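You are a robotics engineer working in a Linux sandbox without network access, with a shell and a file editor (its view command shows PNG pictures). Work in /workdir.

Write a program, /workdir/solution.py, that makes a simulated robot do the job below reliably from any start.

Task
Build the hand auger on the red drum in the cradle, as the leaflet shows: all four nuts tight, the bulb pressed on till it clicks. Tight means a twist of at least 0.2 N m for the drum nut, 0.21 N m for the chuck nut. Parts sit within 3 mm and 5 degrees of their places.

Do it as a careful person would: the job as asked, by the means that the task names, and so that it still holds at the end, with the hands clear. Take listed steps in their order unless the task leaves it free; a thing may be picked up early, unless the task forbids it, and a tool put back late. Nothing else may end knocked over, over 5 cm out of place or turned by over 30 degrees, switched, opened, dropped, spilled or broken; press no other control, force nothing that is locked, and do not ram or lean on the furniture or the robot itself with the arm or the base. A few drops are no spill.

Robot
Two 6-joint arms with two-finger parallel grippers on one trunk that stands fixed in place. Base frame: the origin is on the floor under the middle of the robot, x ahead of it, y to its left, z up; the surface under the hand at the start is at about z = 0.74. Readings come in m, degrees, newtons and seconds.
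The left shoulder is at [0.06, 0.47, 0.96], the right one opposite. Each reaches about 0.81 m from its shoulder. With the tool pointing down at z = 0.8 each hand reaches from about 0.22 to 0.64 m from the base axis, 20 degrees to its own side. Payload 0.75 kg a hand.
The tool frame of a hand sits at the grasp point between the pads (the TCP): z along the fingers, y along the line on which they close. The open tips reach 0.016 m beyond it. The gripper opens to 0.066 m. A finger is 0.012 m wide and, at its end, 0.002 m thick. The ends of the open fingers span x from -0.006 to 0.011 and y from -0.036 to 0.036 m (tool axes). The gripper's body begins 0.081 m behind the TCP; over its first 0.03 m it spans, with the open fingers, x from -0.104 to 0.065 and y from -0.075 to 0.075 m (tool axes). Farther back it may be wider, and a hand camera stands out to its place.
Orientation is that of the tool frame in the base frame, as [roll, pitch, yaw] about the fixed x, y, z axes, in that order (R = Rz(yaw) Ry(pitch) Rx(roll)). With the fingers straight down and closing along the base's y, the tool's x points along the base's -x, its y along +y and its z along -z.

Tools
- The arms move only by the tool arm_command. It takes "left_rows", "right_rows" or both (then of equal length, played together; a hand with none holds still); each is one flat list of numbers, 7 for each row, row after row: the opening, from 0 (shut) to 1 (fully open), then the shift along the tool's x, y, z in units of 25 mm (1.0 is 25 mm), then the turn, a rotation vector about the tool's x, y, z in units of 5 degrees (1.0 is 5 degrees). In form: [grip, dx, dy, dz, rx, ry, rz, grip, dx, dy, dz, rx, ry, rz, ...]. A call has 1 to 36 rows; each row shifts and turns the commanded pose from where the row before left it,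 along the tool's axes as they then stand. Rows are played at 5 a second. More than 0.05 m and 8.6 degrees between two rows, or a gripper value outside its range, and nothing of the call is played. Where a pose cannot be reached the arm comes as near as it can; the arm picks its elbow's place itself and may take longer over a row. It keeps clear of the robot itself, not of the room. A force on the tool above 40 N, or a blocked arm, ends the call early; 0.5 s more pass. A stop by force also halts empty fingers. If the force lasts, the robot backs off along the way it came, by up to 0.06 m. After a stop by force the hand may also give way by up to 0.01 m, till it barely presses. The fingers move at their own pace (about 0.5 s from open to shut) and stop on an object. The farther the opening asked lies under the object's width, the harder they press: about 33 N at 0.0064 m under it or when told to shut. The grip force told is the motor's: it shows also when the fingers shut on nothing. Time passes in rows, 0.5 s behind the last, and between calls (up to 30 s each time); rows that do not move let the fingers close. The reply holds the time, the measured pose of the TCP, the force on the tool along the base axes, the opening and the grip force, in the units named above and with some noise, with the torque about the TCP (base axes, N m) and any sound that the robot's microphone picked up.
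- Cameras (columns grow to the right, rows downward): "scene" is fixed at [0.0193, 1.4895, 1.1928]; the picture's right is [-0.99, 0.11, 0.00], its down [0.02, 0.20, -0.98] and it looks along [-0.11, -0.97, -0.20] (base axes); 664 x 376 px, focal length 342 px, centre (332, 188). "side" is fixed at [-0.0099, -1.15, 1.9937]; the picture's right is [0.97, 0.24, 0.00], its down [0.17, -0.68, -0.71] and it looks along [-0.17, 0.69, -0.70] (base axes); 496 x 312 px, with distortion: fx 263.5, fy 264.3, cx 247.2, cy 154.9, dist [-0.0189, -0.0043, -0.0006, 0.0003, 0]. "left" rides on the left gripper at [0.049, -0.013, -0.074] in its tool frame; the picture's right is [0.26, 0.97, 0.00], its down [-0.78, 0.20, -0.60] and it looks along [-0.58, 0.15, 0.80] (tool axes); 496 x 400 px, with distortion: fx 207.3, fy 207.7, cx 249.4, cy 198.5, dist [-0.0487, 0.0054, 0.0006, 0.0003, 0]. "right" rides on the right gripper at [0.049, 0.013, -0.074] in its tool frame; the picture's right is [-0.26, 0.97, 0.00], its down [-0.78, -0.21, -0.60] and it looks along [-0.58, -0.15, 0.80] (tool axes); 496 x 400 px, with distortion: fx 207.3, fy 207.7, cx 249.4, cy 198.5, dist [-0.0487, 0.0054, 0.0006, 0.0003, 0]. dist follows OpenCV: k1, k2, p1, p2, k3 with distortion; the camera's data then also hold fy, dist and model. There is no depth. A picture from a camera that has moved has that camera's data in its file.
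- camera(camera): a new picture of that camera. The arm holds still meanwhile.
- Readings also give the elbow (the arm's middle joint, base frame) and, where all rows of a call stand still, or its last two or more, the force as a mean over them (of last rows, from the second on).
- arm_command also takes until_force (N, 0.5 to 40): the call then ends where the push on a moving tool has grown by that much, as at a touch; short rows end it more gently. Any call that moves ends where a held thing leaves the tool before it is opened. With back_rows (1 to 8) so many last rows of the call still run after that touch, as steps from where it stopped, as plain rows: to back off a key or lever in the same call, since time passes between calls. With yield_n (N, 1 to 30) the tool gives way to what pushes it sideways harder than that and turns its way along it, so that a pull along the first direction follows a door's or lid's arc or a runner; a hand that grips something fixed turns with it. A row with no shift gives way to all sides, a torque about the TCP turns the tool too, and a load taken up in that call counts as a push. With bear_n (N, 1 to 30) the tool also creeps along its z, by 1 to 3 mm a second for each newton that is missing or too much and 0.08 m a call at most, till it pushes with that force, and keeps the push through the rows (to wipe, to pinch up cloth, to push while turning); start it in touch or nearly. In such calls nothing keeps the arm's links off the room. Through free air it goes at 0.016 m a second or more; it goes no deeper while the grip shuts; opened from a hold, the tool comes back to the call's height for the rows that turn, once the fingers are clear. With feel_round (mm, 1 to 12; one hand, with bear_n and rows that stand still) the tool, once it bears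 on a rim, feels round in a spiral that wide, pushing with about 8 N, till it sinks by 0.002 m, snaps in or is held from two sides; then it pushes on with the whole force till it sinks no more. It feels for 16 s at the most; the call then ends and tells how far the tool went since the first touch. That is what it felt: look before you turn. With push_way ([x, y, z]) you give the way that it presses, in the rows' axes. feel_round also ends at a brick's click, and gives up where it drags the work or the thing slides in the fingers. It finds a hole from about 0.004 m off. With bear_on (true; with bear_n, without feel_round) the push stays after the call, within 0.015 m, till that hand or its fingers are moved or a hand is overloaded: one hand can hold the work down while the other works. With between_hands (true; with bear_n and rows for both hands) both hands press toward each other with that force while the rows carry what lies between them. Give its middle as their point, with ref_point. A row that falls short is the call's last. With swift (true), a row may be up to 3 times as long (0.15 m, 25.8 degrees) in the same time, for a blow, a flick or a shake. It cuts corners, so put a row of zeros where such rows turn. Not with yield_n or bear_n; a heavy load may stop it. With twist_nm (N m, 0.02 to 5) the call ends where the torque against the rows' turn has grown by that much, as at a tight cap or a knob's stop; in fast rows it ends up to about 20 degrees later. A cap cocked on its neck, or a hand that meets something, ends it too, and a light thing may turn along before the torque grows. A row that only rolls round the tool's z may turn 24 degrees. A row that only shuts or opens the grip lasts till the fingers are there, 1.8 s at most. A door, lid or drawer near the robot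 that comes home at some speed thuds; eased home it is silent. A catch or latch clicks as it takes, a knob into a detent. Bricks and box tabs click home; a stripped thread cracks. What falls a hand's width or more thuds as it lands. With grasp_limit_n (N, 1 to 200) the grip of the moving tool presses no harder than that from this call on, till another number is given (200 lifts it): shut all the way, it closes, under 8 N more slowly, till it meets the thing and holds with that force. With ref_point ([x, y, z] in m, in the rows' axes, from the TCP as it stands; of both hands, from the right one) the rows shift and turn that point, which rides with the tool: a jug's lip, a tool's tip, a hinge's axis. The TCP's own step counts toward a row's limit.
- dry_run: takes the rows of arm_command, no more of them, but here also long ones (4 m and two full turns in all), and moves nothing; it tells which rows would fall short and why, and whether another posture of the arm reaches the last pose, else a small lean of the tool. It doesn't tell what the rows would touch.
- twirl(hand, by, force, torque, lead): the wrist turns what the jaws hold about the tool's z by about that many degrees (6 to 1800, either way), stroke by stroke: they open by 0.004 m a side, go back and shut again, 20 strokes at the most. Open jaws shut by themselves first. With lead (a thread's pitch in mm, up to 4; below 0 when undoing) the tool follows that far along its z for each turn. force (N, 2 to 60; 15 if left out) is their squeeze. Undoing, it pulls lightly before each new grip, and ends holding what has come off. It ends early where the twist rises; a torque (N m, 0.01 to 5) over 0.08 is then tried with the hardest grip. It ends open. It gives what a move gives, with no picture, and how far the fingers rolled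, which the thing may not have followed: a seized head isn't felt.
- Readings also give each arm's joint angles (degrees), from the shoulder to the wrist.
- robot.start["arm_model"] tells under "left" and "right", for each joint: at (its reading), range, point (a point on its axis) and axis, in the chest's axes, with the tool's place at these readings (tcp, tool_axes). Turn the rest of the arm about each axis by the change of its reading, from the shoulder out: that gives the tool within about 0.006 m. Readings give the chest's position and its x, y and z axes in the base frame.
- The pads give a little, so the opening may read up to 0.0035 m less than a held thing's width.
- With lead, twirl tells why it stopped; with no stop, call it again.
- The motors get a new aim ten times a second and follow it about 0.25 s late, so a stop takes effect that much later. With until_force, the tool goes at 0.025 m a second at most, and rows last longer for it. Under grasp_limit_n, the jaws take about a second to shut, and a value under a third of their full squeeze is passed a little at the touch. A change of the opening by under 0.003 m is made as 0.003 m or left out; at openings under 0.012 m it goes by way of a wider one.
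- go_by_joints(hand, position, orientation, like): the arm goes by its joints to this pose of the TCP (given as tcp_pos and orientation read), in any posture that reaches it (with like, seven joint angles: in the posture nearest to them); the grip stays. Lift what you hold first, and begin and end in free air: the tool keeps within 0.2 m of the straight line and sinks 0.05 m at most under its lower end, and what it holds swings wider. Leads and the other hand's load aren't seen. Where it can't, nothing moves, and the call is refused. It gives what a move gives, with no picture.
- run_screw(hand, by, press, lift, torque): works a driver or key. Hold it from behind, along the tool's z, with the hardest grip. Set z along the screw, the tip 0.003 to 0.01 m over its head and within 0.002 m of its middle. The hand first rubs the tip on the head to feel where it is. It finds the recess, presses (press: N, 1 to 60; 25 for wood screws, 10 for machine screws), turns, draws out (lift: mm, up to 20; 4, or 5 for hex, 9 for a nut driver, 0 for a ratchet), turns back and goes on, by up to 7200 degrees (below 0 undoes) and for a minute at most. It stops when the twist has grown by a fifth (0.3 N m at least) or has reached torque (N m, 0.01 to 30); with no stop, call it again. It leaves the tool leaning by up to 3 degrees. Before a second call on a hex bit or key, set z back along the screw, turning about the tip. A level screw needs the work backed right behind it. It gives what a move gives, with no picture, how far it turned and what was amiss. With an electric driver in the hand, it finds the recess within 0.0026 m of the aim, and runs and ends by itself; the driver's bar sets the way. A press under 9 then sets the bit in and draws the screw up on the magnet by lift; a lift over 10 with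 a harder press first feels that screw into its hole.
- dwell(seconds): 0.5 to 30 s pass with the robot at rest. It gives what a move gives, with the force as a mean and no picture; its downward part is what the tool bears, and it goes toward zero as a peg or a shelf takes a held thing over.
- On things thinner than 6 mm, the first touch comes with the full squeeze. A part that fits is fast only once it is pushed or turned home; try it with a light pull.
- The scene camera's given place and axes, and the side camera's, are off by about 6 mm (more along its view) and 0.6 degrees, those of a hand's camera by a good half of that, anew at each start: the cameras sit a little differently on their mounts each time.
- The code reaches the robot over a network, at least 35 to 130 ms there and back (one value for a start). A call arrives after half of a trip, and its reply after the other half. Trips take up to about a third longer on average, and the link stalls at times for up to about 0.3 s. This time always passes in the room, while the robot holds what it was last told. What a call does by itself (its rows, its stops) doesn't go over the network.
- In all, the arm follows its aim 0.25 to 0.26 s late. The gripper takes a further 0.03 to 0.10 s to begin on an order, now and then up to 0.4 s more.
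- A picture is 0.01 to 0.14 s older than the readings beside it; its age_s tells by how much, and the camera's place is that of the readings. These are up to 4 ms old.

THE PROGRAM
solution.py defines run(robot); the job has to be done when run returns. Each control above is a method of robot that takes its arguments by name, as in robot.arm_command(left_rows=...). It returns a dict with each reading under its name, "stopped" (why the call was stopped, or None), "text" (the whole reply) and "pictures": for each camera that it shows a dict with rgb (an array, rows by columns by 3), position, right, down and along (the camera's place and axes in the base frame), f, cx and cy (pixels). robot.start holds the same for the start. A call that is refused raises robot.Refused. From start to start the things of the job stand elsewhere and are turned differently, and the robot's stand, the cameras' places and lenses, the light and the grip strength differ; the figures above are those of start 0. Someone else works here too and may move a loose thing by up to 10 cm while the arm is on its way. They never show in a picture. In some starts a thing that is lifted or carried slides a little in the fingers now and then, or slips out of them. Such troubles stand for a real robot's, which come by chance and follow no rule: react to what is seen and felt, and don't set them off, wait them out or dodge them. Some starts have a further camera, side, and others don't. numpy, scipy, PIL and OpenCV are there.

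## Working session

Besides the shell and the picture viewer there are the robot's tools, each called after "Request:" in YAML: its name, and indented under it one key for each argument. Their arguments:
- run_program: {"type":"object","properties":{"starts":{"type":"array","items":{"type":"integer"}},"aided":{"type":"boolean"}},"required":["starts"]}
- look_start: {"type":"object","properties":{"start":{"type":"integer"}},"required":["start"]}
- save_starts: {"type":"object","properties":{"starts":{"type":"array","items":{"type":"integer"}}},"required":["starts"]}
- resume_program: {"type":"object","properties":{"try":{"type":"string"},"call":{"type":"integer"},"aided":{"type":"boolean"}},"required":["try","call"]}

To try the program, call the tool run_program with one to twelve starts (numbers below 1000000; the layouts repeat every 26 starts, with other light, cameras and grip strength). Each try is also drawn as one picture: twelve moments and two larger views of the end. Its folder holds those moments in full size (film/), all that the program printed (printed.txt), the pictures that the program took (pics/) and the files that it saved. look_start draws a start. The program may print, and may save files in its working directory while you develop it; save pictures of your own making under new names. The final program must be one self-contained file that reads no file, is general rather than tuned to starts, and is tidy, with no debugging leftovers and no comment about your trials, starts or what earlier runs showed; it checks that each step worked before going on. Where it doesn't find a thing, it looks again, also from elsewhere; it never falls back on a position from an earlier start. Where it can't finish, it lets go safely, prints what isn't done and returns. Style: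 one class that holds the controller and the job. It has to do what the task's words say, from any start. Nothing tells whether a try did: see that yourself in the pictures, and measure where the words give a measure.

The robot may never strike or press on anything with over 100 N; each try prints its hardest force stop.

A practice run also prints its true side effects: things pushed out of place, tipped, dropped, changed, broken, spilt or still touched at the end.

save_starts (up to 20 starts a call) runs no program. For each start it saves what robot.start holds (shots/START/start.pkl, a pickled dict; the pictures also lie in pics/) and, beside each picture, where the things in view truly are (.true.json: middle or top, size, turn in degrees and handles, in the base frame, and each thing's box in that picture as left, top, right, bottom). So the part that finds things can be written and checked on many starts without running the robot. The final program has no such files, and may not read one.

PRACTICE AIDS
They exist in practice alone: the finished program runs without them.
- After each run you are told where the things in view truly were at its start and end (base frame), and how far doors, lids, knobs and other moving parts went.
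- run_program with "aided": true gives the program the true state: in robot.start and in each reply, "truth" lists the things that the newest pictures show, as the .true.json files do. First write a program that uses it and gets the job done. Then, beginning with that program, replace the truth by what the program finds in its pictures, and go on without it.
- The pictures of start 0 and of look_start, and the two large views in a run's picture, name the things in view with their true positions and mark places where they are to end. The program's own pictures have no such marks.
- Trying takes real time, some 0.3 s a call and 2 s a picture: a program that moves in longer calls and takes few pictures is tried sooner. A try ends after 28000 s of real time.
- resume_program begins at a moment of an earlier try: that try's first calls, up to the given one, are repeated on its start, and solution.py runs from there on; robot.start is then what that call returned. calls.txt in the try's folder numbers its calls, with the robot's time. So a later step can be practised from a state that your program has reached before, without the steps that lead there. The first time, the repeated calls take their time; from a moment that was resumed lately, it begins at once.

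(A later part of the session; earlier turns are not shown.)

```bash
cd /workdir; cat dev/scan.py dev/job_4.py dev/job_5.py
```

```text
# ---------------------------------------------------------------- what lies on the table

HIDDEN, BARE, WOOD, RED, BRASS, DARK, LIGHT = range(7)
COLOURS = {name: np.array(weights, np.float32) for names, weights in [
    (('drum', 'cover'), (0, 0, 0, 1, 0, 0, 0)), (('coil', 'grip', 'nut'), (0, 0, 0, 0, 0, 1, 0.45)),
    (('collet',), (0, 0, 0.6, 0.3, 1, 0.25, 0)), (('ring', 'chuck'), (0, 0, 0, 0, 0, 0.2, 1)),
    (('bulb',), (0, 0, 0, 0, 0, 0.6, 1))] for name in names}
BOARD = 0.749
SPOTS = np.stack(np.meshgrid(GRID[0], GRID[1], [np.float32(0)], indexing='ij'), -1)[:, :, 0]


def label(view):
    """Sorts the pixels by their colour against the table's, which is the commonest greenish one on the table's plane."""
    logs = np.log(cv2.GaussianBlur(view.rgb, (0, 0), 0.8) + 6)
    tones = np.dstack([logs.mean(2), logs[..., 0] - logs[..., 1], logs[..., 2] - logs[..., 1]])
    rows, columns = np.mgrid[2:len(logs):4, 2:logs.shape[1]:4]
    rays = rays_of(view, np.c_[columns.ravel(), rows.ravel()])
    hidden = (np.isfinite(depth_of(view.screens, rays)) | (rays[:, 1] > 0.5)).reshape(rows.shape)
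    hidden = cv2.dilate(hidden.astype(np.uint8), np.ones((5, 5)))
    rays = rays @ view.pose[:3, :3].T
    feet = view.pose[:3, 3] + rays * (TABLE - view.pose[2, 3]) / np.minimum(rays[:, 2:], -1e-6)
    some = tones[rows, columns][(hidden == 0) & (abs(feet[:, :2] - [0.47, 0]) < [0.22, 0.36]).all(1).reshape(rows.shape)]
    some = some[(abs(some[:, 1:] + 0.08) < 0.17).all(1)]
    table = np.array([5, -0.08, -0.08])
    if len(some) > 20:
        table = np.median(some[np.argsort(some[:, 1:].sum(1) - 0.05 * some[:, 0])[:len(some) // 3]], 0)
    for radius in (0.03, 0.03, 0.03):
        near = some[np.linalg.norm(some[:, 1:] - table[1:], axis=1) < radius]
        table = np.median(near, 0) if len(near) > 20 else table
    light, red, blue = np.moveaxis(tones - table, 2, 0)
    rough = np.hypot(cv2.Sobel(light, -1, 1, 0), cv2.Sobel(light, -1, 0, 1)) / 8
    tint = np.hypot(*(cv2.GaussianBlur(cast, (0, 0), 1) for cast in (red, blue)))
    view.labels = np.select(
        [cv2.resize(hidden, logs.shape[1::-1], interpolation=cv2.INTER_NEAREST) > 0, red > 0.55, blue < -0.22 - 0.5 * red,
         (red > 0.17) & (blue < -0.09), light < -0.72, (red + blue > 0.05) & (red - blue < 0.12) | (tint < 0.1) & (rough > 0.08)],
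        [HIDDEN, RED, BRASS, WOOD, DARK, LIGHT], BARE).astype(np.uint8)


def votes(views, height):
    """How many of the views see each spot of a level with each label."""
    counts = np.zeros(SPOTS.shape[:2] + (7,), np.float32)
    for view in views:
        points = carry(inverse(view.pose).astype(np.float32), SPOTS + np.float32([0, 0, height]))
        pixels = np.where(points[..., 2:] > 0.4 * np.linalg.norm(points, axis=2, keepdims=True), project(view, points), -9)
        counts += np.eye(7, dtype=np.float32)[cv2.remap(view.labels, pixels.astype(np.float32), None, cv2.INTER_NEAREST)]
    counts[..., HIDDEN] = 0
    return counts


def silhouette(view, kind, place):
    """The window of a picture that holds a part, and the part's pixels in it; None if it is out of view."""
    seen = inverse(view.pose) @ place
    points = carry(seen, post_points(kind.posts))
    corners = project(view, points[points[:, 2] > 0.4 * np.linalg.norm(points, axis=1)])
    if len(corners):
        low, high = np.maximum(corners.min(0) - 8, 0).astype(int), np.minimum(corners.max(0) + 8, view.labels.shape[::-1]).astype(int)
        stride = 1 + (high - low).max() // 70
        if (high - low).min() > 8:
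            window = slice(low[1], high[1], stride), slice(low[0], high[0], stride)
            rows, columns = np.mgrid[window]
            hits = np.isfinite(depth_of([(kind.shape, seen)], rays_of(view, np.c_[columns.ravel(), rows.ravel()])))
            return Bag(window=window, inside=hits.reshape(rows.shape).astype(np.uint8), stride=stride)
    return None


def grown(shown, pixels):
    size = 2 * int(np.ceil(pixels / shown.stride)) + 1
    return cv2.dilate(shown.inside, cv2.getStructuringElement(cv2.MORPH_ELLIPSE, (size, size))) > 0


def likeness(view, kind, place):
    """How much more a part's outline has its colours than a band around it, and the share of it that is in sight."""
    shown = silhouette(view, kind, place)
    if shown is None:
        return 0.0, 0.0
    labels = view.labels[shown.window]
    inside, band = labels[(shown.inside > 0) & (labels != HIDDEN)], labels[grown(shown, 5) & ~grown(shown, 2) & (labels != HIDDEN)]
    if len(inside) < 12 or len(band) < 6:
        return 0.0, 0.0
    edge = np.r_[shown.inside[[0, -1]].ravel(), shown.inside[:, [0, -1]].ravel()].mean()
    share = len(inside) / shown.inside.sum() * max(1 - 4 * edge, 0)
    return COLOURS[kind.name][inside].mean() - COLOURS[kind.name][band].mean(), share


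def blank(view, kind, place):
    """Hides the pixels that a part accounts for."""
    shown = silhouette(view, kind, place)
    if shown:
        box = tuple(slice(part.start, part.stop) for part in shown.window)
        labels = view.labels[box]
        covered = cv2.resize(grown(shown, 2.5).astype(np.uint8), labels.shape[::-1], interpolation=cv2.INTER_NEAREST) > 0
        labels[covered & ((COLOURS[kind.name][labels] > 0.4) | (labels == LIGHT))] = HIDDEN


def rests(kind, toppled):
    """The poses in which a part stands, or else may lie, on a level at the origin."""
    if not toppled:
        return [pose(rotation=turn('z', yaw)) for yaw in np.arange(0, kind.period or 1, 10)]
    top = kind.posts[:, 4].max()
    if kind is GRIP:
        ways = [turn('z', yaw) @ turn('x', roll) for yaw in range(0, 360, 10) for roll in (90, -90, 180)]
    else:
        ways = [turn('z', yaw) @ turn('y', 76 if kind is BULB else 90) for yaw in range(0, 360, 30)] + [turn('x', 180)]
    return [pose(-(way @ UP * top / 2) * [1, 1, 0] - UP * (post_points(kind.posts) @ way[2]).min(), way) for way in ways]


def within(shape, points):
    """Which points lie in a shape."""
    inside = np.zeros(len(points), bool)
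    for solid in shape:
        if solid.outline is None:
            inside |= (points @ solid.planes[:, :3].T + solid.planes[:, 3] < 0).all(1)
            continue
        radii, heights = np.linalg.norm((points - solid.at)[:, :2], axis=1), points[:, 2] - solid.at[2]
        crossed = [((z0 > heights) != (z1 > heights)) & (radii < r0 + (heights - z0) * (r1 - r0) / (z1 - z0))
                   for (r0, z0), (r1, z1) in zip(solid.outline, np.roll(solid.outline, -1, 0)) if z0 != z1]
        inside |= np.sum(crossed, 0) % 2 > 0
    return inside


def candidates(views, kind, toppled, allowed):
    """The places where a part's cross-sections best fit the spots that have its colours, the best first."""
    levels, scores, foot = {}, [], RIM if kind is DRUM else TABLE
    poses, points = rests(kind, toppled), post_points(kind.posts)
    reach = int(np.linalg.norm(points[:, :2], axis=1).max() / GRID_STEP) + (12 if toppled else 5)
    cells = np.mgrid[-reach:reach + 1, -reach:reach + 1, :1][..., 0].reshape(3, -1).T * GRID_STEP
    for rest in poses:
        top = min(carry(rest, points)[:, 2].max(), 0.046)
        scores.append(0)
        for height in (-0.0175, -0.003) if kind is DRUM else (0.003, 0.003 * (top // 0.006), 0.003 * (top // 0.0035)):
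            if height not in levels:
                counts = votes(views, foot + height)
                levels[height] = (counts @ np.sqrt(COLOURS[kind.name]) / (counts.sum(2) + 0.3)) ** 2
            inside = within(kind.shape, carry(inverse(rest), cells + UP * height)).reshape(2 * reach + 1, -1)
            if inside.any():
                band = (distance_transform_edt(~inside) < 3.2) & ~inside
                scores[-1] += cv2.filter2D(levels[height], -1, inside / inside.sum() - band / band.sum()) * allowed
    best, way = np.max(scores, 0), np.argmax(scores, 0)
    peaks = np.argwhere((best == cv2.dilate(best, np.ones((7, 7)))) & (best > max(0.3 * best.max(), 0.06)))
    peaks = sorted(map(tuple, peaks), key=lambda peak: -best[peak])
    return [pose(SPOTS[peak] + UP * foot) @ poses[way[peak]] for peak in peaks]


def refine(kind, place, views, reach):
    """Fits a resting thing's place, which may be off by some reach, to the edges in some views."""
    anchor, spread = UP * kind.posts[0, 3:].mean(), np.array([4, 4, 3]) * MM
    normal, offset = np.diag(1 / spread ** 2), np.zeros(3)
    for view in views:
        seen = inverse(view.pose) @ place
        edges, middle = contour(view, kind.shape, seen, view.screens), carry(seen, anchor)
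        if len(edges.local) > 10:
            scale = view.focal[0] / np.linalg.norm(middle)
            ray = view.pose[:3, :3] @ rays_of(view, project(view, middle) + best_shift(view, edges, max(4, int(reach * scale)))[0])
            across = (np.eye(3) - np.outer(ray, ray)) * scale ** 2
            normal += across
            offset += across @ (view.pose[:3, 3] - carry(place, anchor))

    def moved(x):
        return nudged(place @ pose(anchor), x) @ pose(-anchor)

    lean = 0.3 if upright(place) else 3
    found = fit(lambda x: [(view, kind.shape, inverse(view.pose) @ moved(x), view.screens) for view in views],
                [*spread, lean, lean, 0.001 if abs(place[2, 2]) > 0.95 and not kind.period else 4 + 2 * lean],
                (4, 3, 2, 1.5, 1.5), np.r_[np.linalg.solve(normal, offset), 0, 0, 0])
    found.place = moved(found.x)
    return found


def best_views(kind, place, views):
    """Up to four of some views that show a part at a place, the fullest and nearest first."""
    shares = np.array([likeness(view, kind, place)[1] for view in views])
    near = [np.linalg.norm(view.pose[:3, 3] - place[:3, 3]) for view in views]
    return [views[k] for k in np.argsort(near - shares)[:4] if shares[k] > 0.5 * shares.max()]


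def weigh(kind, place, views):
    """Fits a guess at a part's place to the views that show it best, and rates the outcome by colours and edges."""
    views = best_views(kind, place, views)
    if not views:
        return Bag(rating=0.0, place=place)
    if kind.period:
        middle = pose(carry(place, kind.posts[:, :3].mean(0) * [1, 1, 0]))
        guesses = [middle @ pose(rotation=turn('z', yaw)) @ inverse(middle) @ place
                   for yaw in (range(-60, 60, 6) if kind is COVER else range(-18, 19, 6))]
        place = max(guesses, key=lambda guess: sum(
            best_shift(view, contour(view, kind.shape, inverse(view.pose) @ guess, view.screens, 4), 20)[1] for view in views[:2]))
    found = refine(kind, place, views, 0.03 if kind.bulk > 0.03 else 0.007)
    colours, shares = np.array([likeness(view, kind, found.place) for view in views]).T
    found.colour = colours @ shares / (shares.sum() + 0.02)
    found.rating = (found.colour + found.score) / 2 - 0.05 * (not upright(place)) - 0.1 * (place[2, 2] < -0.5)
    return found


def table_top(counts):
    """The spots within the table's outline, and those on a board."""
    seen = counts.sum(2) + 0.3
    bare = cv2.morphologyEx((counts[..., BARE] / seen > 0.6).astype(np.uint8), cv2.MORPH_OPEN, np.ones((5, 5)))
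    count, pieces, stats, _ = cv2.connectedComponentsWithStats(bare)
    near = np.bincount(pieces[(abs(SPOTS[..., :2] - [0.47, 0]) < [0.2, 0.3]).all(2)], minlength=count)
    bare &= near[pieces] > 0
    wood = (counts[..., WOOD] / seen > 0.6).astype(np.uint8)
    boards = cv2.findContours(cv2.morphologyEx(wood, cv2.MORPH_OPEN, np.ones((7, 7))), cv2.RETR_EXTERNAL, cv2.CHAIN_APPROX_SIMPLE)[0]
    table = cv2.fillConvexPoly(np.zeros_like(bare), cv2.convexHull(cv2.findNonZero(bare)), 1) if bare.any() else bare
    return table > 0, (cv2.fillPoly(np.zeros_like(bare), [cv2.convexHull(board) for board in boards], 1) > 0) & (table > 0)


def clutter_of(views, allowed, boards):
    """A grid of distances from the boards and from whatever else the views cannot see past; that is taken to taper upward."""
    solid, tops = allowed.copy(), np.zeros(allowed.shape, np.float32)
    for height in TABLE + np.arange(0.008, 0.1, 0.008):
        counts = votes(views, height)
        solid &= counts[..., RED:].sum(2) > 5 * counts[..., BARE:RED].sum(2) + 1
        tops[solid] = height + 0.006 if height < TABLE + 0.09 else 1.05
    solid = cv2.morphologyEx((tops > 0).astype(np.uint8), cv2.MORPH_OPEN, np.ones((2, 2))) > 0
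    tops = np.maximum(np.minimum(tops, TABLE + 0.035 + 1.3 * GRID_STEP * distance_transform_edt(solid)) * solid, BOARD * boards)
    space = bare_space()
    for top in np.r_[BOARD, TABLE + np.arange(0.014, 0.06, 0.008), TABLE + np.arange(0.07, 0.3, 0.025)]:
        if (tops >= top - 0.004).any():
            aside = (distance_transform_edt(tops < top - 0.004) - 0.5) * GRID_STEP
            np.minimum(space, np.maximum(aside[..., None], GRID[2] - top).astype(np.float32), out=space)
    return space

    # ------------------------------------------------------------ finding things

    def sweep(self, shift):
        """Pictures of the whole table from well above everything."""
        views, space = [], self.space()
        for arm in self.arms:
            for x, y, tilt in ((0.5, 0.34, 15), (0.49, 0.11, 18), (0.4, 0.09, 0), (0.28, 0.09, 0), (0.28, 0.34, 0), (0.4, 0.34, 0)):
                tools = np.array([pose([x - back, (y + shift) * arm.side, z], attitude(0, tilt))
                                  for z in (1.0, 1.03, 1.06) for back in (0, 0.02, 0.04)])
                costs = strain(backward(arm, pose(-arm.offsets[6:9]) @ tools) - arm.offsets[:6])
                fit_for_use = (costs < 2) & (self.room(arm, tools, hand_points(arm.side, OPENING), space) > 0.025)
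                if fit_for_use.any():
                    views.append(self.look_from(arm, tools[fit_for_use.argmax()]))
        return views

    def find_drum(self, views):
        """Tells the drum from the other red things, and takes the views that show it as its first sightings."""
        best = 0.55, None
        for view in views:
            label(view)
        for place in candidates(views, DRUM, False, True)[:3]:
            for view in best_views(DRUM, place, views)[:2]:
                found = sight(view, DRUM.shape, inverse(view.pose) @ place, 40, range(-60, 60, 6))
                if found.score > best[0] and abs((view.pose @ found.place)[2, 3] - RIM) < 0.03:
                    best = found.score, view.pose @ found.place
        if best[1] is not None:
            self.drum.place = pose([*best[1][:2, 3], RIM], turn('z', wrap(heading(best[1][:3, 0]), 120)))
            for view in views:
                if likeness(view, DRUM, self.drum.place)[1] > 0.6:
                    self.sight_drum(view, 40, range(-12, 13, 4))

    def spot(self, kind, views, allowed):
        """The best rated place of a part of some kind, standing or lying."""
        best = Bag(rating=0.0)
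        for toppled in (False, True) if kind.posts[0, 2] < 0.02 else (False,):
            for place in candidates(views, kind, toppled, allowed)[:3 if toppled or kind.period else 6]:
                raised = self.boards[tuple(np.searchsorted(GRID[k][:-1], place[k, 3]) for k in (0, 1))]
                best = max(best, weigh(kind, pose(UP * (BOARD - TABLE) * raised) @ place, views), key=lambda found: found.rating)
        return best

    def locate(self, views):
        """Finds the table, the loose parts and the clutter in some views; tells the parts about which it is in doubt."""
        for view in views:
            view.pose = self.eye(view.arm, view.q)
            label(view)
        self.table, self.boards = table_top(votes(views, TABLE + 0.004))
        fixed, doubtful = [thing for thing in self.things if thing.seat is not None], []
        allowed = self.table & (stamp(bare_space(), posts_of(DRUM, self.drum.place))[..., 2] > 0) & (abs(SPOTS[..., 1]) < 0.6)
        for view, thing in product(views, fixed):
            blank(view, thing.kind, thing.place)
        for thing in sorted((part for part in self.parts if part.seat is None), key=lambda part: -part.kind.bulk):
            found = self.spot(thing.kind, views, allowed)
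            thing.place, thing.rating = found.place if found.rating > 0.4 else None, found.rating
            doubtful += [thing] * int(found.rating < 0.54)
            for view in views if thing.place is not None else ():
                blank(view, thing.kind, thing.place)
        taken = stamp(bare_space(), np.vstack([posts_of(thing.kind, thing.place) for thing in self.things]))[..., :8].min(2) < 0.006
        self.clutter = clutter_of(views, self.table & ~taken, self.boards & ~taken)
        return doubtful

    def survey(self, wanted, views=()):
        """Looks over the table, again from elsewhere as long as one of some parts is in doubt."""
        views = list(views) or self.sweep(0)
        for shift in (0.08, -0.05, None):
            doubtful = self.locate(views)
            if shift is None or not any(thing is other for thing, other in product(wanted, doubtful)):
                return
            views += self.sweep(shift)

    def close_views(self, thing):
        """Two pictures of a loose part from close by, along clear lines of sight."""
        height, space, views = thing.kind.posts[:, 4].max(), self.space(), []
        middle = carry(thing.place, thing.kind.posts[:, :3].mean(0) * [1, 1, 0] + UP * 0.3 * height)
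        spot, others = np.array([-0.02, 0, 0.05 + thing.kind.bulk + 0.25 * height + 0.02]), self.space([thing])
        for arm in sorted(self.arms, key=lambda arm: np.linalg.norm(arm.shoulder - middle)):
            for swing, tilt in ((-30, 25), (30, 25), (0, 10), (-30, 45), (30, 45), (0, -15), (-65, 35), (65, 35), (0, 55)):
                tool = self.vantage(arm, middle, swing, tilt, 0, spot, space)
                if tool is not None and gaps(others, np.linspace(carry(tool, arm.mount[:3, 3]), middle, 20)[:-2]).min() > MM:
                    views.append(self.look_from(arm, tool))
                    label(views[-1])
                if len(views) == 2:
                    return views
        return views

    def find(self, thing):
        """Fits the places of a loose part and its neighbours from close by; if it is gone, the table is surveyed anew."""
        for _ in range(3):
            if thing.place is None:
                self.survey([thing])
            if thing.place is None:
                break
            views = self.close_views(thing)
            for other in (other for other in self.things if other is not thing):
                if other.seat is None and apart(other.place, thing.place)[0] < 0.08 + other.kind.bulk:
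                    found = weigh(other.kind, other.place, views)
                    other.place = found.place if found.rating > 0.55 else other.place
                for view in views:
                    blank(view, other.kind, other.place)
            near = np.linalg.norm(SPOTS[..., :2] - thing.place[:2, 3], axis=2) < 0.02 + thing.kind.bulk
            found = max(weigh(thing.kind, thing.place, views), self.spot(thing.kind, views, near), key=lambda found: found.rating)
            thing.place, thing.rating = found.place if found.rating > thing.kind.least else None, found.rating
            if thing.place is not None:
                return
        raise Trouble(f'the {thing.kind.name} is not to be seen')

    # ------------------------------------------------------------ the whole job

    def prepare(self):
        """Gauges the cameras and the arms, and finds the drum and the parts."""
        for arm in self.arms:
            self.gauge_camera(arm)
        views = []
        for shift in (0, 0.08, -0.05):
            if self.drum.place is None:
                views += self.sweep(shift)
                self.find_drum(views)
        if self.drum.place is None:
            raise Trouble('the drum is not to be seen')
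        arms = sorted(self.arms, key=lambda arm: np.linalg.norm(arm.shoulder - self.drum.place[:3, 3]))
        for ways, wanted in zip(GAUGING, (self.parts[:2], self.parts)):
            for arm in arms:
                self.gauge_arm(arm, ways)
            self.survey(wanted, views)

    def recover(self):
        """Takes the hands up and off the work, and stands on the table what one of them holds."""
        for arm in sorted(self.arms, key=lambda arm: bool(arm.held)):
            if arm.held:
                place = self.tool(arm) @ arm.held.grasp
                if np.hypot(*(place - self.drum.place)[:2, 3]) < 0.1:
                    step = arm.held.step
                    self.line(arm, pose(UP * max(RIM + step.seat[2, 3] + step.high - place[2, 3], 0)) @ self.tool(arm), 0.012)
                self.put_back(arm)
            elif not arm.parked:
                self.set_grip(arm, arm.opening + 0.006)
                self.lift(arm, 0.03)
            self.park(arm)

    def persist(self, action, *things):
        """Does a step; after trouble, it recovers and tries the step again."""
        for left in (2, 1, 0):
            try:
                return action(*things)
            except (Trouble, self.robot.Refused):
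                if not left:
                    raise
            try:
                self.recover()
            except Trouble:
                self.recover()

    def steps(self):
        coil, cover, *nuts, ring, grip, collet, chuck, bulb = self.parts
        return [('find the parts', self.prepare), ('move hemmed-in parts', self.gather), ('lay the coil in', self.seat_coil, coil),
                ('move hemmed-in parts', self.gather), ('put the cover on', self.seat_cover, cover),
                *[(f'run drum nut {k + 1} down', self.start_nut, nut) for k, nut in enumerate(nuts)],
                *[(f'tighten drum nut {k + 1}', self.fasten_nut, nut) for k, nut in enumerate(nuts)],
                ('put the thrust ring on', self.slide_on, ring), ('put the pistol grip on', self.slide_on, grip),
                ('point the pistol grip as in the leaflet', self.swing_handle, grip),
                ('put the collet on', self.slide_on, collet), ('put the chuck nut on', self.slide_on, chuck),
                ('tighten the chuck nut', self.screw_chuck, chuck), ('put the bulb on', self.set_bulb, bulb),
                ('press the bulb home', self.press_bulb, bulb), ('check how the pistol grip points', self.swing_handle, grip)]

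    def run(self):
        steps = self.steps()
        try:
            while steps:
                self.persist(*steps[0][1:])
                steps.pop(0)
            print('The auger is built.')
        except (Trouble, self.robot.Refused) as trouble:
            print(f'Stopped: {trouble}. Not done:', '; '.join(step[0] for step in steps))
        for _ in range(2):
            try:
                return self.recover()
            except (Trouble, self.robot.Refused) as trouble:
                print(f'The hands are not clear yet: {trouble}.')
```

```bash
cd /workdir; cat dev/job_0.py
```

```text
# ---------------------------------------------------------------- the job

OFFSET_SPREAD = np.array([1.5, 1.5, 2, 3, 3, 3, 0.006, 0.006, 0.006, 0.25, 0.25, 0.25])
GAUGING = ([(0, 20, 0), (25, 35, 20), (-25, 35, -20), (0, 5, 0)],
           [(0, 25, 0), (0, 10, 40), (35, 35, 0), (45, 55, 15), (0, 55, 0), (-45, 55, -15), (-35, 35, 0), (0, 15, -45)])


class Trouble(Exception):
    """A step that did not work out."""


class Job:
    """The controller of the two arms and the steps of building the auger."""

    def __init__(self, robot):
        self.robot = robot
        self.arms = [Bag(name=name, side=side, shoulder=np.array([0.06, 0.47 * side, 0.96]), grip=1.0, way=np.zeros(6),
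                         offsets=np.zeros(12), held=None, parked=False) for name, side in (('left', 1), ('right', -1))]
        self.parts = [Bag(kind=step.kind, step=step, place=None, seat=None) for step in STEPS]
        self.drum = Bag(kind=DRUM, place=None, seat=np.eye(4))
        self.sightings, self.table, self.boards = [], None, None
        self.clutter = np.minimum(bare_space(), GRID[2] - np.float32(TABLE + COIL.posts[:, 4].max()))
        self.sense(robot.start)
        for arm in self.arms:
            self.reckon(arm)
            arm.mount = inverse(forward(arm, arm.q)) @ make_view(robot.start['pictures'][arm.name]).pose

    # ------------------------------------------------------------ moving

    def sense(self, reply):
        self.reply = reply
        for arm in self.arms:
            rotation = Rotation.from_euler('xyz', reply[arm.name + '_orientation'], degrees=True).as_matrix()
            arm.q = backward(arm, pose(reply[arm.name + '_tcp_pos'], rotation))
            arm.opening = reply[arm.name + '_opening']

    @staticmethod
    def tool(arm, q=None, offsets=None):
        """Where the tool truly is at some joint readings, by default the present ones."""
        offsets = arm.offsets if offsets is None else offsets
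        return pose(offsets[6:9]) @ forward(arm, (arm.q if q is None else q) + offsets[:6])

    def eye(self, arm, q=None, offsets=None):
        offsets = arm.offsets if offsets is None else offsets
        return self.tool(arm, q, offsets) @ pose(rotation=spin(offsets[9:])) @ arm.mount

    @staticmethod
    def joints(arm, tool, slack=0.005, bend=0.0):
        """The joint readings that put the tool at a pose, or None; it is drawn in by some slack where reach or a least bend demands."""
        inward = unit((arm.shoulder - tool[:3, 3]) * [1, 1, 0])
        for back in slack * np.linspace(0, 1, 15) ** 2:
            q = backward(arm, pose(back * inward - arm.offsets[6:9]) @ tool) - arm.offsets[:6]
            if (LOWEST < q).all() and (q < HIGHEST).all() and q[2] > bend:
                return q
        return None

    @staticmethod
    def lead(arm, q, way, push=0.0):
        """How far the joints' aims must lie beyond their places, against weight and friction and to push with a force."""
        levers = np.degrees(jacobian(arm, q)[:3])
        load = levers.T @ (UP * (arm.held.kind.weight if arm.held else 0) + push)
        return levers[2] * SAG + (load + way * np.maximum(FRICTION + 0.2 * load * np.sign(levers[2]), 0)) / STIFFNESS

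    def reckon(self, arm):
        """Finds the joints' aims from the motors' torques, after a call that has moved them by itself."""
        force, torque = (np.array(self.reply[arm.name + name]) for name in ('_force', '_ft_torque'))
        slope = jacobian(arm, arm.q, (0, 0, -HAND))
        torques = -np.r_[np.degrees(slope[:3, :3]).T @ force, slope[3:, 3:].T @ torque]
        arm.aim = arm.q + np.degrees(jacobian(arm, arm.q)[2]) * SAG + (torques - IDLE_TORQUE) / STIFFNESS
        arm.way = np.zeros(6)

    def play(self, arm, aims, **options):
        """Sends aims for the joints as rows; tells whether all of them were played."""
        rows, last = [], arm.aim
        for aim in aims:
            distance, angle = apart(forward(arm, last), forward(arm, aim))
            stages = np.linspace(last, aim, int(max(distance / 0.04, angle / 7.5)) + 2)
            for a, b in zip(stages, stages[1:]):
                step = inverse(forward(arm, a)) @ forward(arm, b)
                rows.append([arm.grip, *step[:3, 3] / 0.025, *spin_of(step[:3, :3]) / 5])
            last = aim
        arm.aim = last
        for first in range(0, len(rows), 36):
            flat = [float(value) for row in rows[first:first + 36] for value in row]
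            self.sense(self.robot.arm_command(**{arm.name + '_rows': flat}, **options))
            if self.reply['stopped']:
                self.reckon(arm)
            if arm.held and (arm.opening < 0.5 * arm.held.hold.width or 'left the tool' in (self.reply['stopped'] or '')):
                thing, arm.held = arm.held, None
                thing.place = None
                raise Trouble(f'the {thing.kind.name} slipped out of the fingers')
            if self.reply['stopped']:
                return False
        return True

    def drive(self, arm, steps, rest=0, **options):
        """Plays steps of joint readings and pushes; a row before each turning back takes up the big joints' friction."""
        aims, last = [], arm.q
        for q, push in steps:
            if q is None:
                raise Trouble('a way is out of reach')
            if abs(q - last).max() > 1e-6:
                way = np.tanh((q - last) / ONSET)
                if abs(way - arm.way)[1:3].max() > 0.6:
                    aims.append(last + self.lead(arm, last, way, push))
                arm.way = way
            aims.append(q + self.lead(arm, q, arm.way, push))
            last = q
        return self.play(arm, aims + aims[-1:] * rest, **options)

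    def follow(self, arm, path, pace=0.03, rest=1, gain=0.7):
        """Leads the arm through joint readings, by pace metres a row at the most."""
        stages = [arm.q]
        for q in path:
            distance, angle = apart(forward(arm, stages[-1]), forward(arm, q))
            count = int(max(distance / pace, angle / 6.5, abs(q - stages[-1]).max() / 6.5)) + 1
            stages += list(np.linspace(stages[-1], q, count + 1)[1:])
        done = self.drive(arm, [(q, 0.0) for q in stages[1:]], rest)
        if done:
            self.rebase(arm, stages[-1], gain)
        return done

    @staticmethod
    def rebase(arm, q, gain):
        """Puts part of the joints' distance from q down to their aims not being where they were thought to be."""
        arm.aim = arm.aim + gain * (arm.q - q)

    def straight(self, arm, start, end, step=0.02):
        """Joint readings along a straight line of the tool."""
        distance, angle = apart(start, end)
        count = int(max(distance / step, angle / 6)) + 1
        path = [self.joints(arm, between(start, end, (k + 1) / count)) for k in range(count)]
        if any(q is None for q in path):
            raise Trouble('a straight way is out of reach')
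        return path

    def line(self, arm, tool, pace=0.02):
        return self.follow(arm, self.straight(arm, self.tool(arm), tool, pace), 1.1 * pace)

    def lift(self, arm, rise, pace=0.012):
        """Takes the tool straight up, drawn in as far as reach demands."""
        path = [self.joints(arm, pose(UP * z) @ self.tool(arm), 0.05, min(arm.q[2] - 6, 30))
                for z in np.linspace(0, rise, 2 + int(rise / pace))[1:]]
        self.follow(arm, [q for q in path if q is not None], 1.1 * pace)

    def miss(self, arm, tool, point):
        """The shift of a point of the tool, and the turn, that lead to a pose."""
        now = self.tool(arm)
        return np.r_[carry(tool, point) - carry(now, point), spin_of(tool[:3, :3] @ now[:3, :3].T)]

    def trim(self, arm, tool, point, upright=0.3, turning=(0.5, 0.5, 0.5), push=0.0):
        """One fine move toward a pose; the shoulder, whose friction is large, turns back only where it must."""
        weights = np.r_[1 / MM, 1 / MM, upright / MM, turning]
        slope, miss = jacobian(arm, arm.q + arm.offsets[:6], point) * weights[:, None], self.miss(arm, tool, point) * weights
        step, spared = (np.linalg.solve(slope.T @ slope + np.diag(reluctance), slope.T @ miss)
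                        for reluctance in ([0.1] * 6, [0.1, 1e6, 0.1, 0.1, 0.1, 0.1]))
        way = np.tanh(step / ONSET)
        if step[1] * arm.way[1] <= 0 and np.linalg.norm(miss - slope @ spared) < 1:
            step, way = spared, np.tanh(spared / ONSET)
            way[1] = 0.5 * np.sign(arm.way[1])
        q, arm.way = arm.q + step, way
        self.play(arm, [q + self.lead(arm, q, way, push)] * 2)
        return q

    def settle(self, arm, tool, point=PAD, across=0.5 * MM, along=1.5 * MM, tries=5, **options):
        """Corrects the arm in free air till a point of the tool is at its place; tells how far off it is sideways."""
        for attempt in range(tries):
            self.rebase(arm, self.trim(arm, tool, point, 0.7 * across / along, **options), 0.4)
            miss = self.miss(arm, tool, point)
            if np.hypot(*miss[:2]) < across and abs(miss[2]) < along:
                break
        return np.hypot(*miss[:2])

    def set_grip(self, arm, opening, rows=2):
        """Opens or shuts the fingers to a width in metres; with no rows, that happens in the next move."""
        arm.grip = float(np.clip(opening / OPENING, 0, 1))
        self.play(arm, [arm.aim] * rows)

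    # ------------------------------------------------------------ keeping clear

    @property
    def things(self):
        """The drum and the parts whose places are known."""
        return [thing for thing in (self.drum, *self.parts) if thing.place is not None]

    def space(self, but=(), hand=None):
        """A grid of distances from the clutter, from the known things but some, and from a hand."""
        space = self.clutter.copy()
        for thing in self.things:
            if not any(thing is spared for spared in (*but, *(arm.held for arm in self.arms))):
                stamp(space, posts_of(thing.kind, thing.place))
        if hand and not hand.parked:
            stamp(space, [(x, y, radius, 0, z + radius)
                          for (x, y, z), radius in zip(carry(self.tool(hand), HAND_BALLS[:, :3]), HAND_BALLS[:, 3])])
        return space

    def other(self, arm):
        return self.arms[arm.side > 0]

    def room(self, arm, tools, body, space):
        """How clear some points of the tool, and the forearm, are at each of some poses."""
        swings = np.nan_to_num(backward(arm, pose(-arm.offsets[6:9]) @ tools)[:, :2])
        elbows = arm.shoulder + Rotation.from_euler('ZY', swings, degrees=True).apply(UPPER_ARM)
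        forearms = np.linspace(elbows, tools[:, :3, 3] - HAND * tools[:, :3, 2], 15, axis=1)
        return np.minimum(clearance(space, tools, body), gaps(space, forearms).min(1) - FOREARM_RADIUS)

    @staticmethod
    def body(arm):
        """Points on the hand and on what it holds, in the tool's frame."""
        if not arm.held:
            return hand_points(arm.side, max(arm.opening, arm.grip * OPENING))
        return np.vstack([hand_points(arm.side, arm.opening), carry(arm.held.grasp, post_points(arm.held.kind.posts))])

    def route(self, arm, goal):
        """Joint readings at the corners of the lowest clear way to a pose, or of the least tight one."""
        ends, body, space = np.array([self.tool(arm), goal]), self.body(arm), self.space(hand=self.other(arm))
        rooms, best, last = self.room(arm, ends, body, space), (np.inf, None), self.joints(arm, goal)
        for height in np.r_[0, np.arange(ends[:, 2, 3].min() + 0.03, 1.25, 0.03)]:
            corners = [self.joints(arm, pose(UP * (height - end[2, 3])) @ end, 0.2, min(q[2] - 3, 45))
                       for end, q in zip(ends, (arm.q, last)) if end[2, 3] < height]
            corners = [arm.q] + [q for q in corners if q is not None] + [last]
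            tools = np.array([self.tool(arm, q) for a, b in zip(corners, corners[1:])
                              for q in np.linspace(a, b, 2 + int((abs(b - a) / [2, 2, 2, 4, 4, 6]).max()))[1:]])
            away = tools[:, None, :3, 3] - ends[:, :3, 3]
            need = np.minimum((rooms - MM + 0.2 * np.linalg.norm(away, axis=2)).min(1), 0.025)
            floor = np.minimum(TABLE - 0.02 + 1.5 * np.linalg.norm(away[..., :2], axis=2).min(1), 0.83)
            lowest = (tools[:, 2, :3] @ body.T).min(1) + tools[:, 2, 3]
            short = np.maximum(need - self.room(arm, tools, body, space), floor - lowest).max()
            if short < best[0]:
                best = short, corners[1:]
            if short <= 0:
                break
        return best[1]

    def travel(self, arm, goal, pace=0.035, alone=True):
        """Takes the tool to a pose; unless it is to stay, the other arm first gets out of the way."""
        if self.joints(arm, goal) is None:
            raise Trouble('a place is out of reach')
        if alone:
            self.park(self.other(arm))
        arm.parked = False
        for slower in (1, 1.5, 2, 3):
            if self.follow(arm, self.route(arm, goal), pace / slower) and apart(self.tool(arm), goal)[0] < 0.02:
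                return
        raise Trouble('the arm does not get where it should')

    def park(self, arm):
        if not arm.parked:
            self.travel(arm, pose([0.3, 0.47 * arm.side, 1.05], attitude(0, 0)), alone=False)
            arm.parked = True

    # ------------------------------------------------------------ looking

    def look(self, arm):
        view = make_view(self.robot.camera(camera=arm.name)['pictures'][arm.name])
        view.arm, view.q, view.opening, view.pose = arm, arm.q, arm.opening, self.eye(arm)
        view.mount = inverse(self.tool(arm)) @ view.pose
        view.screens = list(zip(FINGERS, finger_places(arm.mount, arm.opening)))
        return view

    def gauge_camera(self, arm):
        """Finds how the camera sits on the hand, from the fingers seen against the wall."""
        best = 0.0, arm.mount
        for azimuth, tilt in ((0, 70), (-25, 60), (15, 45)):
            self.travel(arm, pose([0.45, 0.3 * arm.side, 1.1], attitude(azimuth * arm.side, tilt)))
            views = []
            for opening in (OPENING, 0.033, 0.016):
                self.set_grip(arm, opening)
                views.append(self.look(arm))
            self.set_grip(arm, OPENING)
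            mount, score = fit_mount(views, arm.mount)
            best = max(best, (score, mount), key=lambda pair: pair[0])
            if score > 0.85:
                break
        arm.mount = best[1]

    def vantage(self, arm, target, swing, tilt, roll, spot, space):
        """A clear tool pose that has a target at a spot of the tool's frame, or farther along the camera's ray through it."""
        rotation, body = attitude(heading(target - arm.shoulder) + swing, tilt, roll), hand_points(arm.side, OPENING)
        for farther in np.arange(1, 2.5, 0.1):
            tool = pose(target - rotation @ (arm.mount[:3, 3] + farther * (spot - arm.mount[:3, 3])), rotation)
            q = self.joints(arm, tool)
            if q is not None and 28 < q[2] < 135 and self.room(arm, tool[None], body, space)[0] > 0.02:
                return tool
        return None

    def look_from(self, arm, tool):
        """A picture from a pose, with the fingers open."""
        self.set_grip(arm, OPENING, 0)
        self.travel(arm, tool)
        return self.look(arm)

    def sight_drum(self, view, reach, yaws):
        """Adds a view of the drum to the sightings; tells whether it shows the drum well."""
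        found = sight(view, DRUM.shape, inverse(self.eye(view.arm, view.q)) @ self.drum.place, reach, yaws)
        if found.score < 0.55:
            return False
        noise = 4 * found.covariance + np.diag(np.array([0.3 * MM] * 3 + [0.1] * 3) ** 2)
        self.sightings.append(Bag(arm=view.arm, q=view.q, place=found.place, weight=np.linalg.inv(np.linalg.cholesky(noise))))
        self.reconcile()
        return True

    def reconcile(self):
        """Finds the joints' offsets and the drum's place that best explain all sightings of the drum."""
        def misfit(x):
            drum = pose(x[24:27], turn('z', x[27]))
            rows = [x[:24] / np.tile(OFFSET_SPREAD, 2), [(x[26] - RIM) / 0.002]]
            for seen in self.sightings:
                place = inverse(self.eye(seen.arm, seen.q, x[:12] if seen.arm.side > 0 else x[12:24])) @ drum
                change = cv2.Rodrigues(place[:3, :3] @ seen.place[:3, :3].T)[0].ravel()
                rows.append(seen.weight @ np.r_[(place - seen.place)[:3, 3], np.degrees(change)])
            return np.concatenate(rows)

        start = np.r_[self.arms[0].offsets, self.arms[1].offsets, self.drum.place[:3, 3], heading(self.drum.place[:3, 0])]
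        scale = np.r_[OFFSET_SPREAD, OFFSET_SPREAD, 0.006, 0.006, 0.006, 2]
        x = least_squares(misfit, start, x_scale=scale, loss='soft_l1', f_scale=2, max_nfev=8).x
        self.arms[0].offsets, self.arms[1].offsets, self.drum.place = x[:12], x[12:24], pose(x[24:27], turn('z', x[27]))

    def gauge_arm(self, arm, ways):
        """Looks at the drum in some ways (swing, tilt, roll), to learn how the arm's readings are off."""
        space = self.space()
        for way in ways:
            tools = (self.vantage(arm, self.drum.place[:3, 3], *way, np.array([x, 0, 0.14]), space) for x in (0.005, -0.045, -0.1))
            tool = next((tool for tool in tools if tool is not None), None)
            if tool is not None:
                rough = sum(seen.arm is arm for seen in self.sightings) < 3
                self.sight_drum(self.look_from(arm, tool), 40 if rough else 15, range(-12, 13, 4) if rough else (-4, 0, 4))
```

```bash
cd /workdir; cat dev/job_1.py
```

```text
    # ------------------------------------------------------------ choosing grasps

    def stance(self, arm, paths, opening, space, tips=0.5 * MM, load=0.0):
        """The cost of taking the tool through each of some rows of poses; it is endless where that cannot be done."""
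        tools, points = paths.reshape(-1, 4, 4), hand_points(arm.side, opening)
        strains = strain(backward(arm, pose(-arm.offsets[6:9]) @ tools) - arm.offsets[:6], load)
        costs, tip = strains.reshape(paths.shape[:2]).max(1), points[:, 2] >= -0.005
        for part, least, enough, price in ((points[~tip][::30], 2.5 * MM, 0, 0), (points[tip], tips, 0.004, 100),
                                           (points[~tip], 2.5 * MM, 0.014, 130)):
            some = np.flatnonzero(costs < np.inf)
            if len(some):
                room = self.room(arm, paths[some].reshape(-1, 4, 4), part, space).reshape(len(some), -1).min(1)
                costs[some] += np.where(room < least, np.inf, price * np.maximum(enough - room, 0))
        return costs

    def grasp_costs(self, arm, way, places, wanted, space, margin=MARGIN):
        """The cost of each wanted grasp, by tilt and azimuth in the part's frame, for holding a part at all of some places."""
        wanted = wanted & way.clear & (abs((places[0] @ way.tools)[..., 2, 1]) < 0.2)
        costs = np.full(wanted.shape, np.inf)
        costs[wanted] = self.stance(arm, np.array(places) @ way.tools[wanted][:, None], way.width + margin, space, load=way.load)
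        return costs

    def table_costs(self, way, place, wanted, space):
        """The grasp costs of both arms for a part on the table."""
        places = [pose(UP * rise) @ place for rise in (0, HOVER / 2, HOVER)]
        return np.array([self.grasp_costs(arm, way, places, mask, space) for arm, mask in zip(self.arms, wanted)])

    def best_move(self, thing, way, starts, ends, target):
        """The cheapest arm and grasp for taking a part to a target, given the grasp costs at both ends."""
        later = (ends[:, :, None, :] + target.spin_cost(AZIMUTHS[None, :] - AZIMUTHS[:, None])).min(3)
        costs = starts + later + abs(TILTS - thing.kind.tilt)[:, None] / 30
        side, i, k = np.unravel_index(costs.argmin(), costs.shape)
        return Bag(cost=costs.min(), arm=self.arms[side], way=way, grasp=way.tools[i, k], target=target)

    def plan(self, thing, goal, direct=True):
        """The best next move that takes a part toward a goal: straight there, or to a better place on the table."""
        holds, space = thing.kind.holds, self.space([thing])
        ends = np.array([self.grasp_costs(arm, holds[0], goal.places, USUAL[0], space, 0.004) for arm in self.arms])
        starts = [self.table_costs(way, thing.place, [True, True], space) for way in holds]
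        best = self.best_move(thing, holds[0], starts[0], ends if direct else ends + np.inf, goal)
        for place in self.resting_places(thing, space) if best.cost > 4.5 and np.min(starts) < np.inf else ():
            rest = self.goal(thing, place, 0.0, HOVER)
            onward = self.best_move(thing, holds[0], self.table_costs(holds[0], place, USUAL | (not upright(place)), space), ends, goal)
            for way, start in zip(holds, starts):
                wanted = (start < np.inf).any(2, keepdims=True)
                move = self.best_move(thing, way, start, self.table_costs(way, place, wanted, space), rest)
                move.cost += min(onward.cost, 30) + 2 + (way is not holds[0]) + bool(way.aside)
                best = min(best, move, key=lambda option: option.cost)
            if best.cost < np.min(starts) + 5.5:
                break
        if best.cost == np.inf:
            raise Trouble(f'there is no way to grip the {thing.kind.name}')
        return best

    @staticmethod
    def goal(thing, place, low, high, free=False):
        """A place for a part, reached from between two heights above it; a free part may be turned there afterwards."""
        period = thing.kind.period if upright(place) else 360

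        def spin_cost(turned):
            off = abs(wrap(turned, period or 5))
            return np.where(off < 2.5, 0.0, 1 + off / 35 if free else np.inf)

        return Bag(place=place, places=[pose(UP * rise) @ place for rise in (low, high)], spin_cost=spin_cost)

    def resting_places(self, thing, space):
        """Clear places on the table where both hands get at a part, the best first."""
        radius = thing.kind.posts[0, 2]
        inland = (distance_transform_edt(self.table) * GRID_STEP > radius + 0.03) & (SPOTS[..., 0] > 0.28)
        spots = SPOTS[::5, ::5][inland[::5, ::5]] + UP * TABLE
        room = gaps(space, spots) - radius
        far = np.max([np.linalg.norm((spots - arm.shoulder)[:, :2], axis=1) for arm in self.arms], 0)
        chosen = []
        for k in np.argsort(10 * np.maximum(far, 0.52) - 30 * room):
            if room[k] > 0.022 and far[k] < 0.75 and len(chosen) < 4 and all(np.linalg.norm(spots[k] - other) > 0.05 for other in chosen):
                chosen.append(spots[k])
        yaws = (-60, 120, -30, 150, 60, -120, 0, 180, 90, -90) if thing.kind.period == 360 else (0,)
        places = [pose(spot, turn('z', yaw)) for spot in chosen for yaw in yaws]
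        if not upright(thing.place):
            places += [pose(spot + UP * radius, turn('z', yaw) @ turn('y', 90)) for spot in chosen[:2] for yaw in (140, -40, -140)]
        return [place for place in places if gaps(space, carry(place, post_points(thing.kind.posts))).min() > 0.011]

    # ------------------------------------------------------------ handling parts

    @staticmethod
    def confirm(thing, views, reach, least):
        """Fits a part's place to the views of the hand that is about to grip it; tells whether the last one shows it there."""
        found = refine(thing.kind, thing.place, views, reach)
        if found.scores[-1] > least:
            thing.place = found.place
        return found.scores[-1] > least

    @staticmethod
    def regrasped(thing, change):
        """The motion, in the tool's frame, of a held part that shifts and turns between the pads."""
        pivot = pose(thing.hold.pad)
        return nudged(pivot, change) @ inverse(pivot)

    def gauge_grasp(self, arm):
        """Fits how the held part sits in the fingers, also where it has slid, swung or spun in them; tells how far it has."""
        view, thing = self.look(arm), arm.held
        shape, eye, down = thing.kind.shape, inverse(view.mount), -self.tool(arm)[2, :3] * [1, 0, 1]

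        def fitted(grasp):
            found = fit(lambda x: [(view, shape, eye @ self.regrasped(thing, x) @ grasp, view.screens)],
                        [1.5 * MM, 0.5 * MM, 1.5 * MM, 0.7, 1.5, 0.7], (5, 4, 3, 2, 1.5, 1.5))
            return Bag(score=found.score, grasp=self.regrasped(thing, found.x) @ grasp)

        def bettered(best, guesses, gain):
            guesses.sort(key=lambda grasp: -edge_score(view, contour(view, shape, eye @ grasp, view.screens, 4)))
            other = max(map(fitted, guesses[:3]), key=lambda found: found.score)
            return other if other.score > best.score + gain else best

        best = fitted(thing.grasp)
        if best.score < 0.75:
            best = bettered(best, [self.regrasped(thing, np.r_[down * slide, 0, swing, 0]) @ thing.grasp
                                   for slide in np.arange(0, 0.03, 0.002) for swing in range(-20, 21, 4)], 0.06)
        if thing.kind.period:
            best = bettered(best, [best.grasp @ pose(rotation=turn('z', yaw)) for yaw in np.arange(-15, 16, 1.5)], 0.02)
        pad, angle = carry(inverse(thing.grasp), thing.hold.pad), apart(thing.grasp, best.grasp)[1]
        thing.grasp, thing.fit = best.grasp, best
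        return np.linalg.norm(carry(best.grasp, pad) - thing.hold.pad) + angle * MM

    def pick(self, thing, move, least):
        """Grips a part and lifts it; tells whether it was still where it had been seen, by some least score of its edges."""
        arm, way, grasp = move.arm, move.way, move.grasp
        self.park(self.other(arm))
        self.set_grip(arm, way.width + MARGIN, 0)
        self.travel(arm, pose(UP * HOVER) @ thing.place @ grasp)
        views = [self.look(arm)]
        if not self.confirm(thing, views, 0.007, least):
            return False
        self.line(arm, pose(UP * (0.008 if way.aside else 0.004)) @ thing.place @ grasp, 0.01)
        views.append(self.look(arm))
        if not self.confirm(thing, views, 0.003, least):
            self.lift(arm, HOVER)
            return False
        self.settle(arm, thing.place @ grasp, way.pad, MM, MM, 4)
        thing.hold, thing.grasp = way, inverse(self.tool(arm)) @ thing.place
        thing.grasp[1, 3] -= carry(thing.grasp @ grasp, way.pad)[1]
        self.set_grip(arm, 0, 4)
        if abs(arm.opening - way.width + MM) < 0.004:
            arm.held = thing
        else:
            self.set_grip(arm, way.width + MARGIN)
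        self.lift(arm, 0.03, 0.008)
        if arm.held and self.gauge_grasp(arm) > 0.012:
            self.put_back(arm)
        return bool(arm.held)

    def bring(self, arm, goal):
        """Carries the held part to above a goal, turned as suits the arm; tells by how much it is turned."""
        thing, turns = arm.held, pose(rotation=np.array([turn('z', azimuth) for azimuth in AZIMUTHS]))
        for _ in range(3):
            paths = np.array(goal.places) @ (turns @ inverse(thing.grasp))[:, None]
            costs = goal.spin_cost(AZIMUTHS) + self.stance(arm, paths, thing.hold.width + 0.004, self.space(), -2 * MM, thing.kind.weight)
            if costs.min() == np.inf:
                break
            self.travel(arm, paths[costs.argmin(), 1], 0.028)
            if self.gauge_grasp(arm) < 0.006:
                return turns[costs.argmin()]
        raise Trouble(f'the {thing.kind.name} sits badly in the fingers')

    def lower(self, arm, goal, point, stage=0.015):
        """Lowers the tool upright onto a pose in stages; tells how far above it something stopped it."""
        above = -self.miss(arm, goal, point)[2]
        while above > MM:
            aim = above - stage if above > 1.3 * stage else 0
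            path = self.straight(arm, pose(UP * above) @ goal, pose(UP * aim) @ goal, stage / 3)
            self.follow(arm, path, gain=0)
            start, above = above, -self.miss(arm, goal, point)[2]
            if aim == 0 or above - aim > max(4 * MM, 0.4 * (start - aim)):
                break
            self.rebase(arm, path[-1], 0.5)
        return above

    def release(self, arm, place, margin=0.008):
        """Lets go of the held part, which is now at a place, and lifts the hand off it."""
        thing, arm.held = arm.held, None
        thing.place = place
        self.drive(arm, [(arm.q, 0.0)])
        self.set_grip(arm, thing.hold.width + margin)
        self.lift(arm, 0.035)

    def stand(self, arm, place):
        """Lowers the held part onto the table, and lets go of it."""
        for _ in range(3):
            if self.lower(arm, pose(-UP * 0.007) @ place @ inverse(arm.held.grasp), arm.held.hold.pad, 0.012) < 0.016:
                break
        self.release(arm, place)

    def set_down(self, arm, goal):
        self.stand(arm, goal.place @ self.bring(arm, goal))

    def put_back(self, arm):
        """Stands the held part where it was taken from, or else in another clear place."""
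        thing = arm.held
        for place in [thing.place] + self.resting_places(thing, self.space()):
            try:
                return self.set_down(arm, self.goal(thing, place, 0.0, HOVER))
            except Trouble:
                if not arm.held:
                    raise
        place = self.tool(arm) @ thing.grasp
        self.travel(arm, pose(thing.place[:3, 3] + UP * HOVER - place[:3, 3]) @ self.tool(arm), 0.028)
        return self.stand(arm, pose(thing.place[:3, 3], place[:3, :3]))

    def fetch(self, thing, goal, direct=True):
        """Gets a part into the fingers of an arm that can take it to a goal, by way of the table where it must.

        If it is not to go there directly, it is only moved to a better place.
        """
        for attempt in range(7):
            self.find(thing)
            move = self.plan(thing, goal, direct)
            if self.pick(thing, move, 0.8 * thing.kind.least / (1 + attempt / 3)):
                if move.target is not goal:
                    self.set_down(move.arm, move.target)
                if move.target is goal or not direct:
                    return move.arm
        raise Trouble(f'the {thing.kind.name} could not be picked up')

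    def hemmed_in(self, thing, earlier):
        """Whether a part will be hard to grip once some earlier ones are built in."""
        space = self.space([thing, *earlier])
        for part in earlier:
            stamp(space, posts_of(part.kind, self.drum.place @ part.step.seat))
        return self.table_costs(thing.kind.holds[0], thing.place, [True, True], space).min() > 4

    def gather(self):
        """Moves the small parts that will be hard to get at later to better places, as far as that can be done now."""
        loose = [thing for thing in self.parts if thing.seat is None]
        for k, thing in enumerate(loose):
            if thing.kind.bulk < COIL.bulk and thing.place is not None and self.hemmed_in(thing, loose[:k]):
                try:
                    self.fetch(thing, self.target(thing), False)
                except Trouble:
                    self.recover()
```

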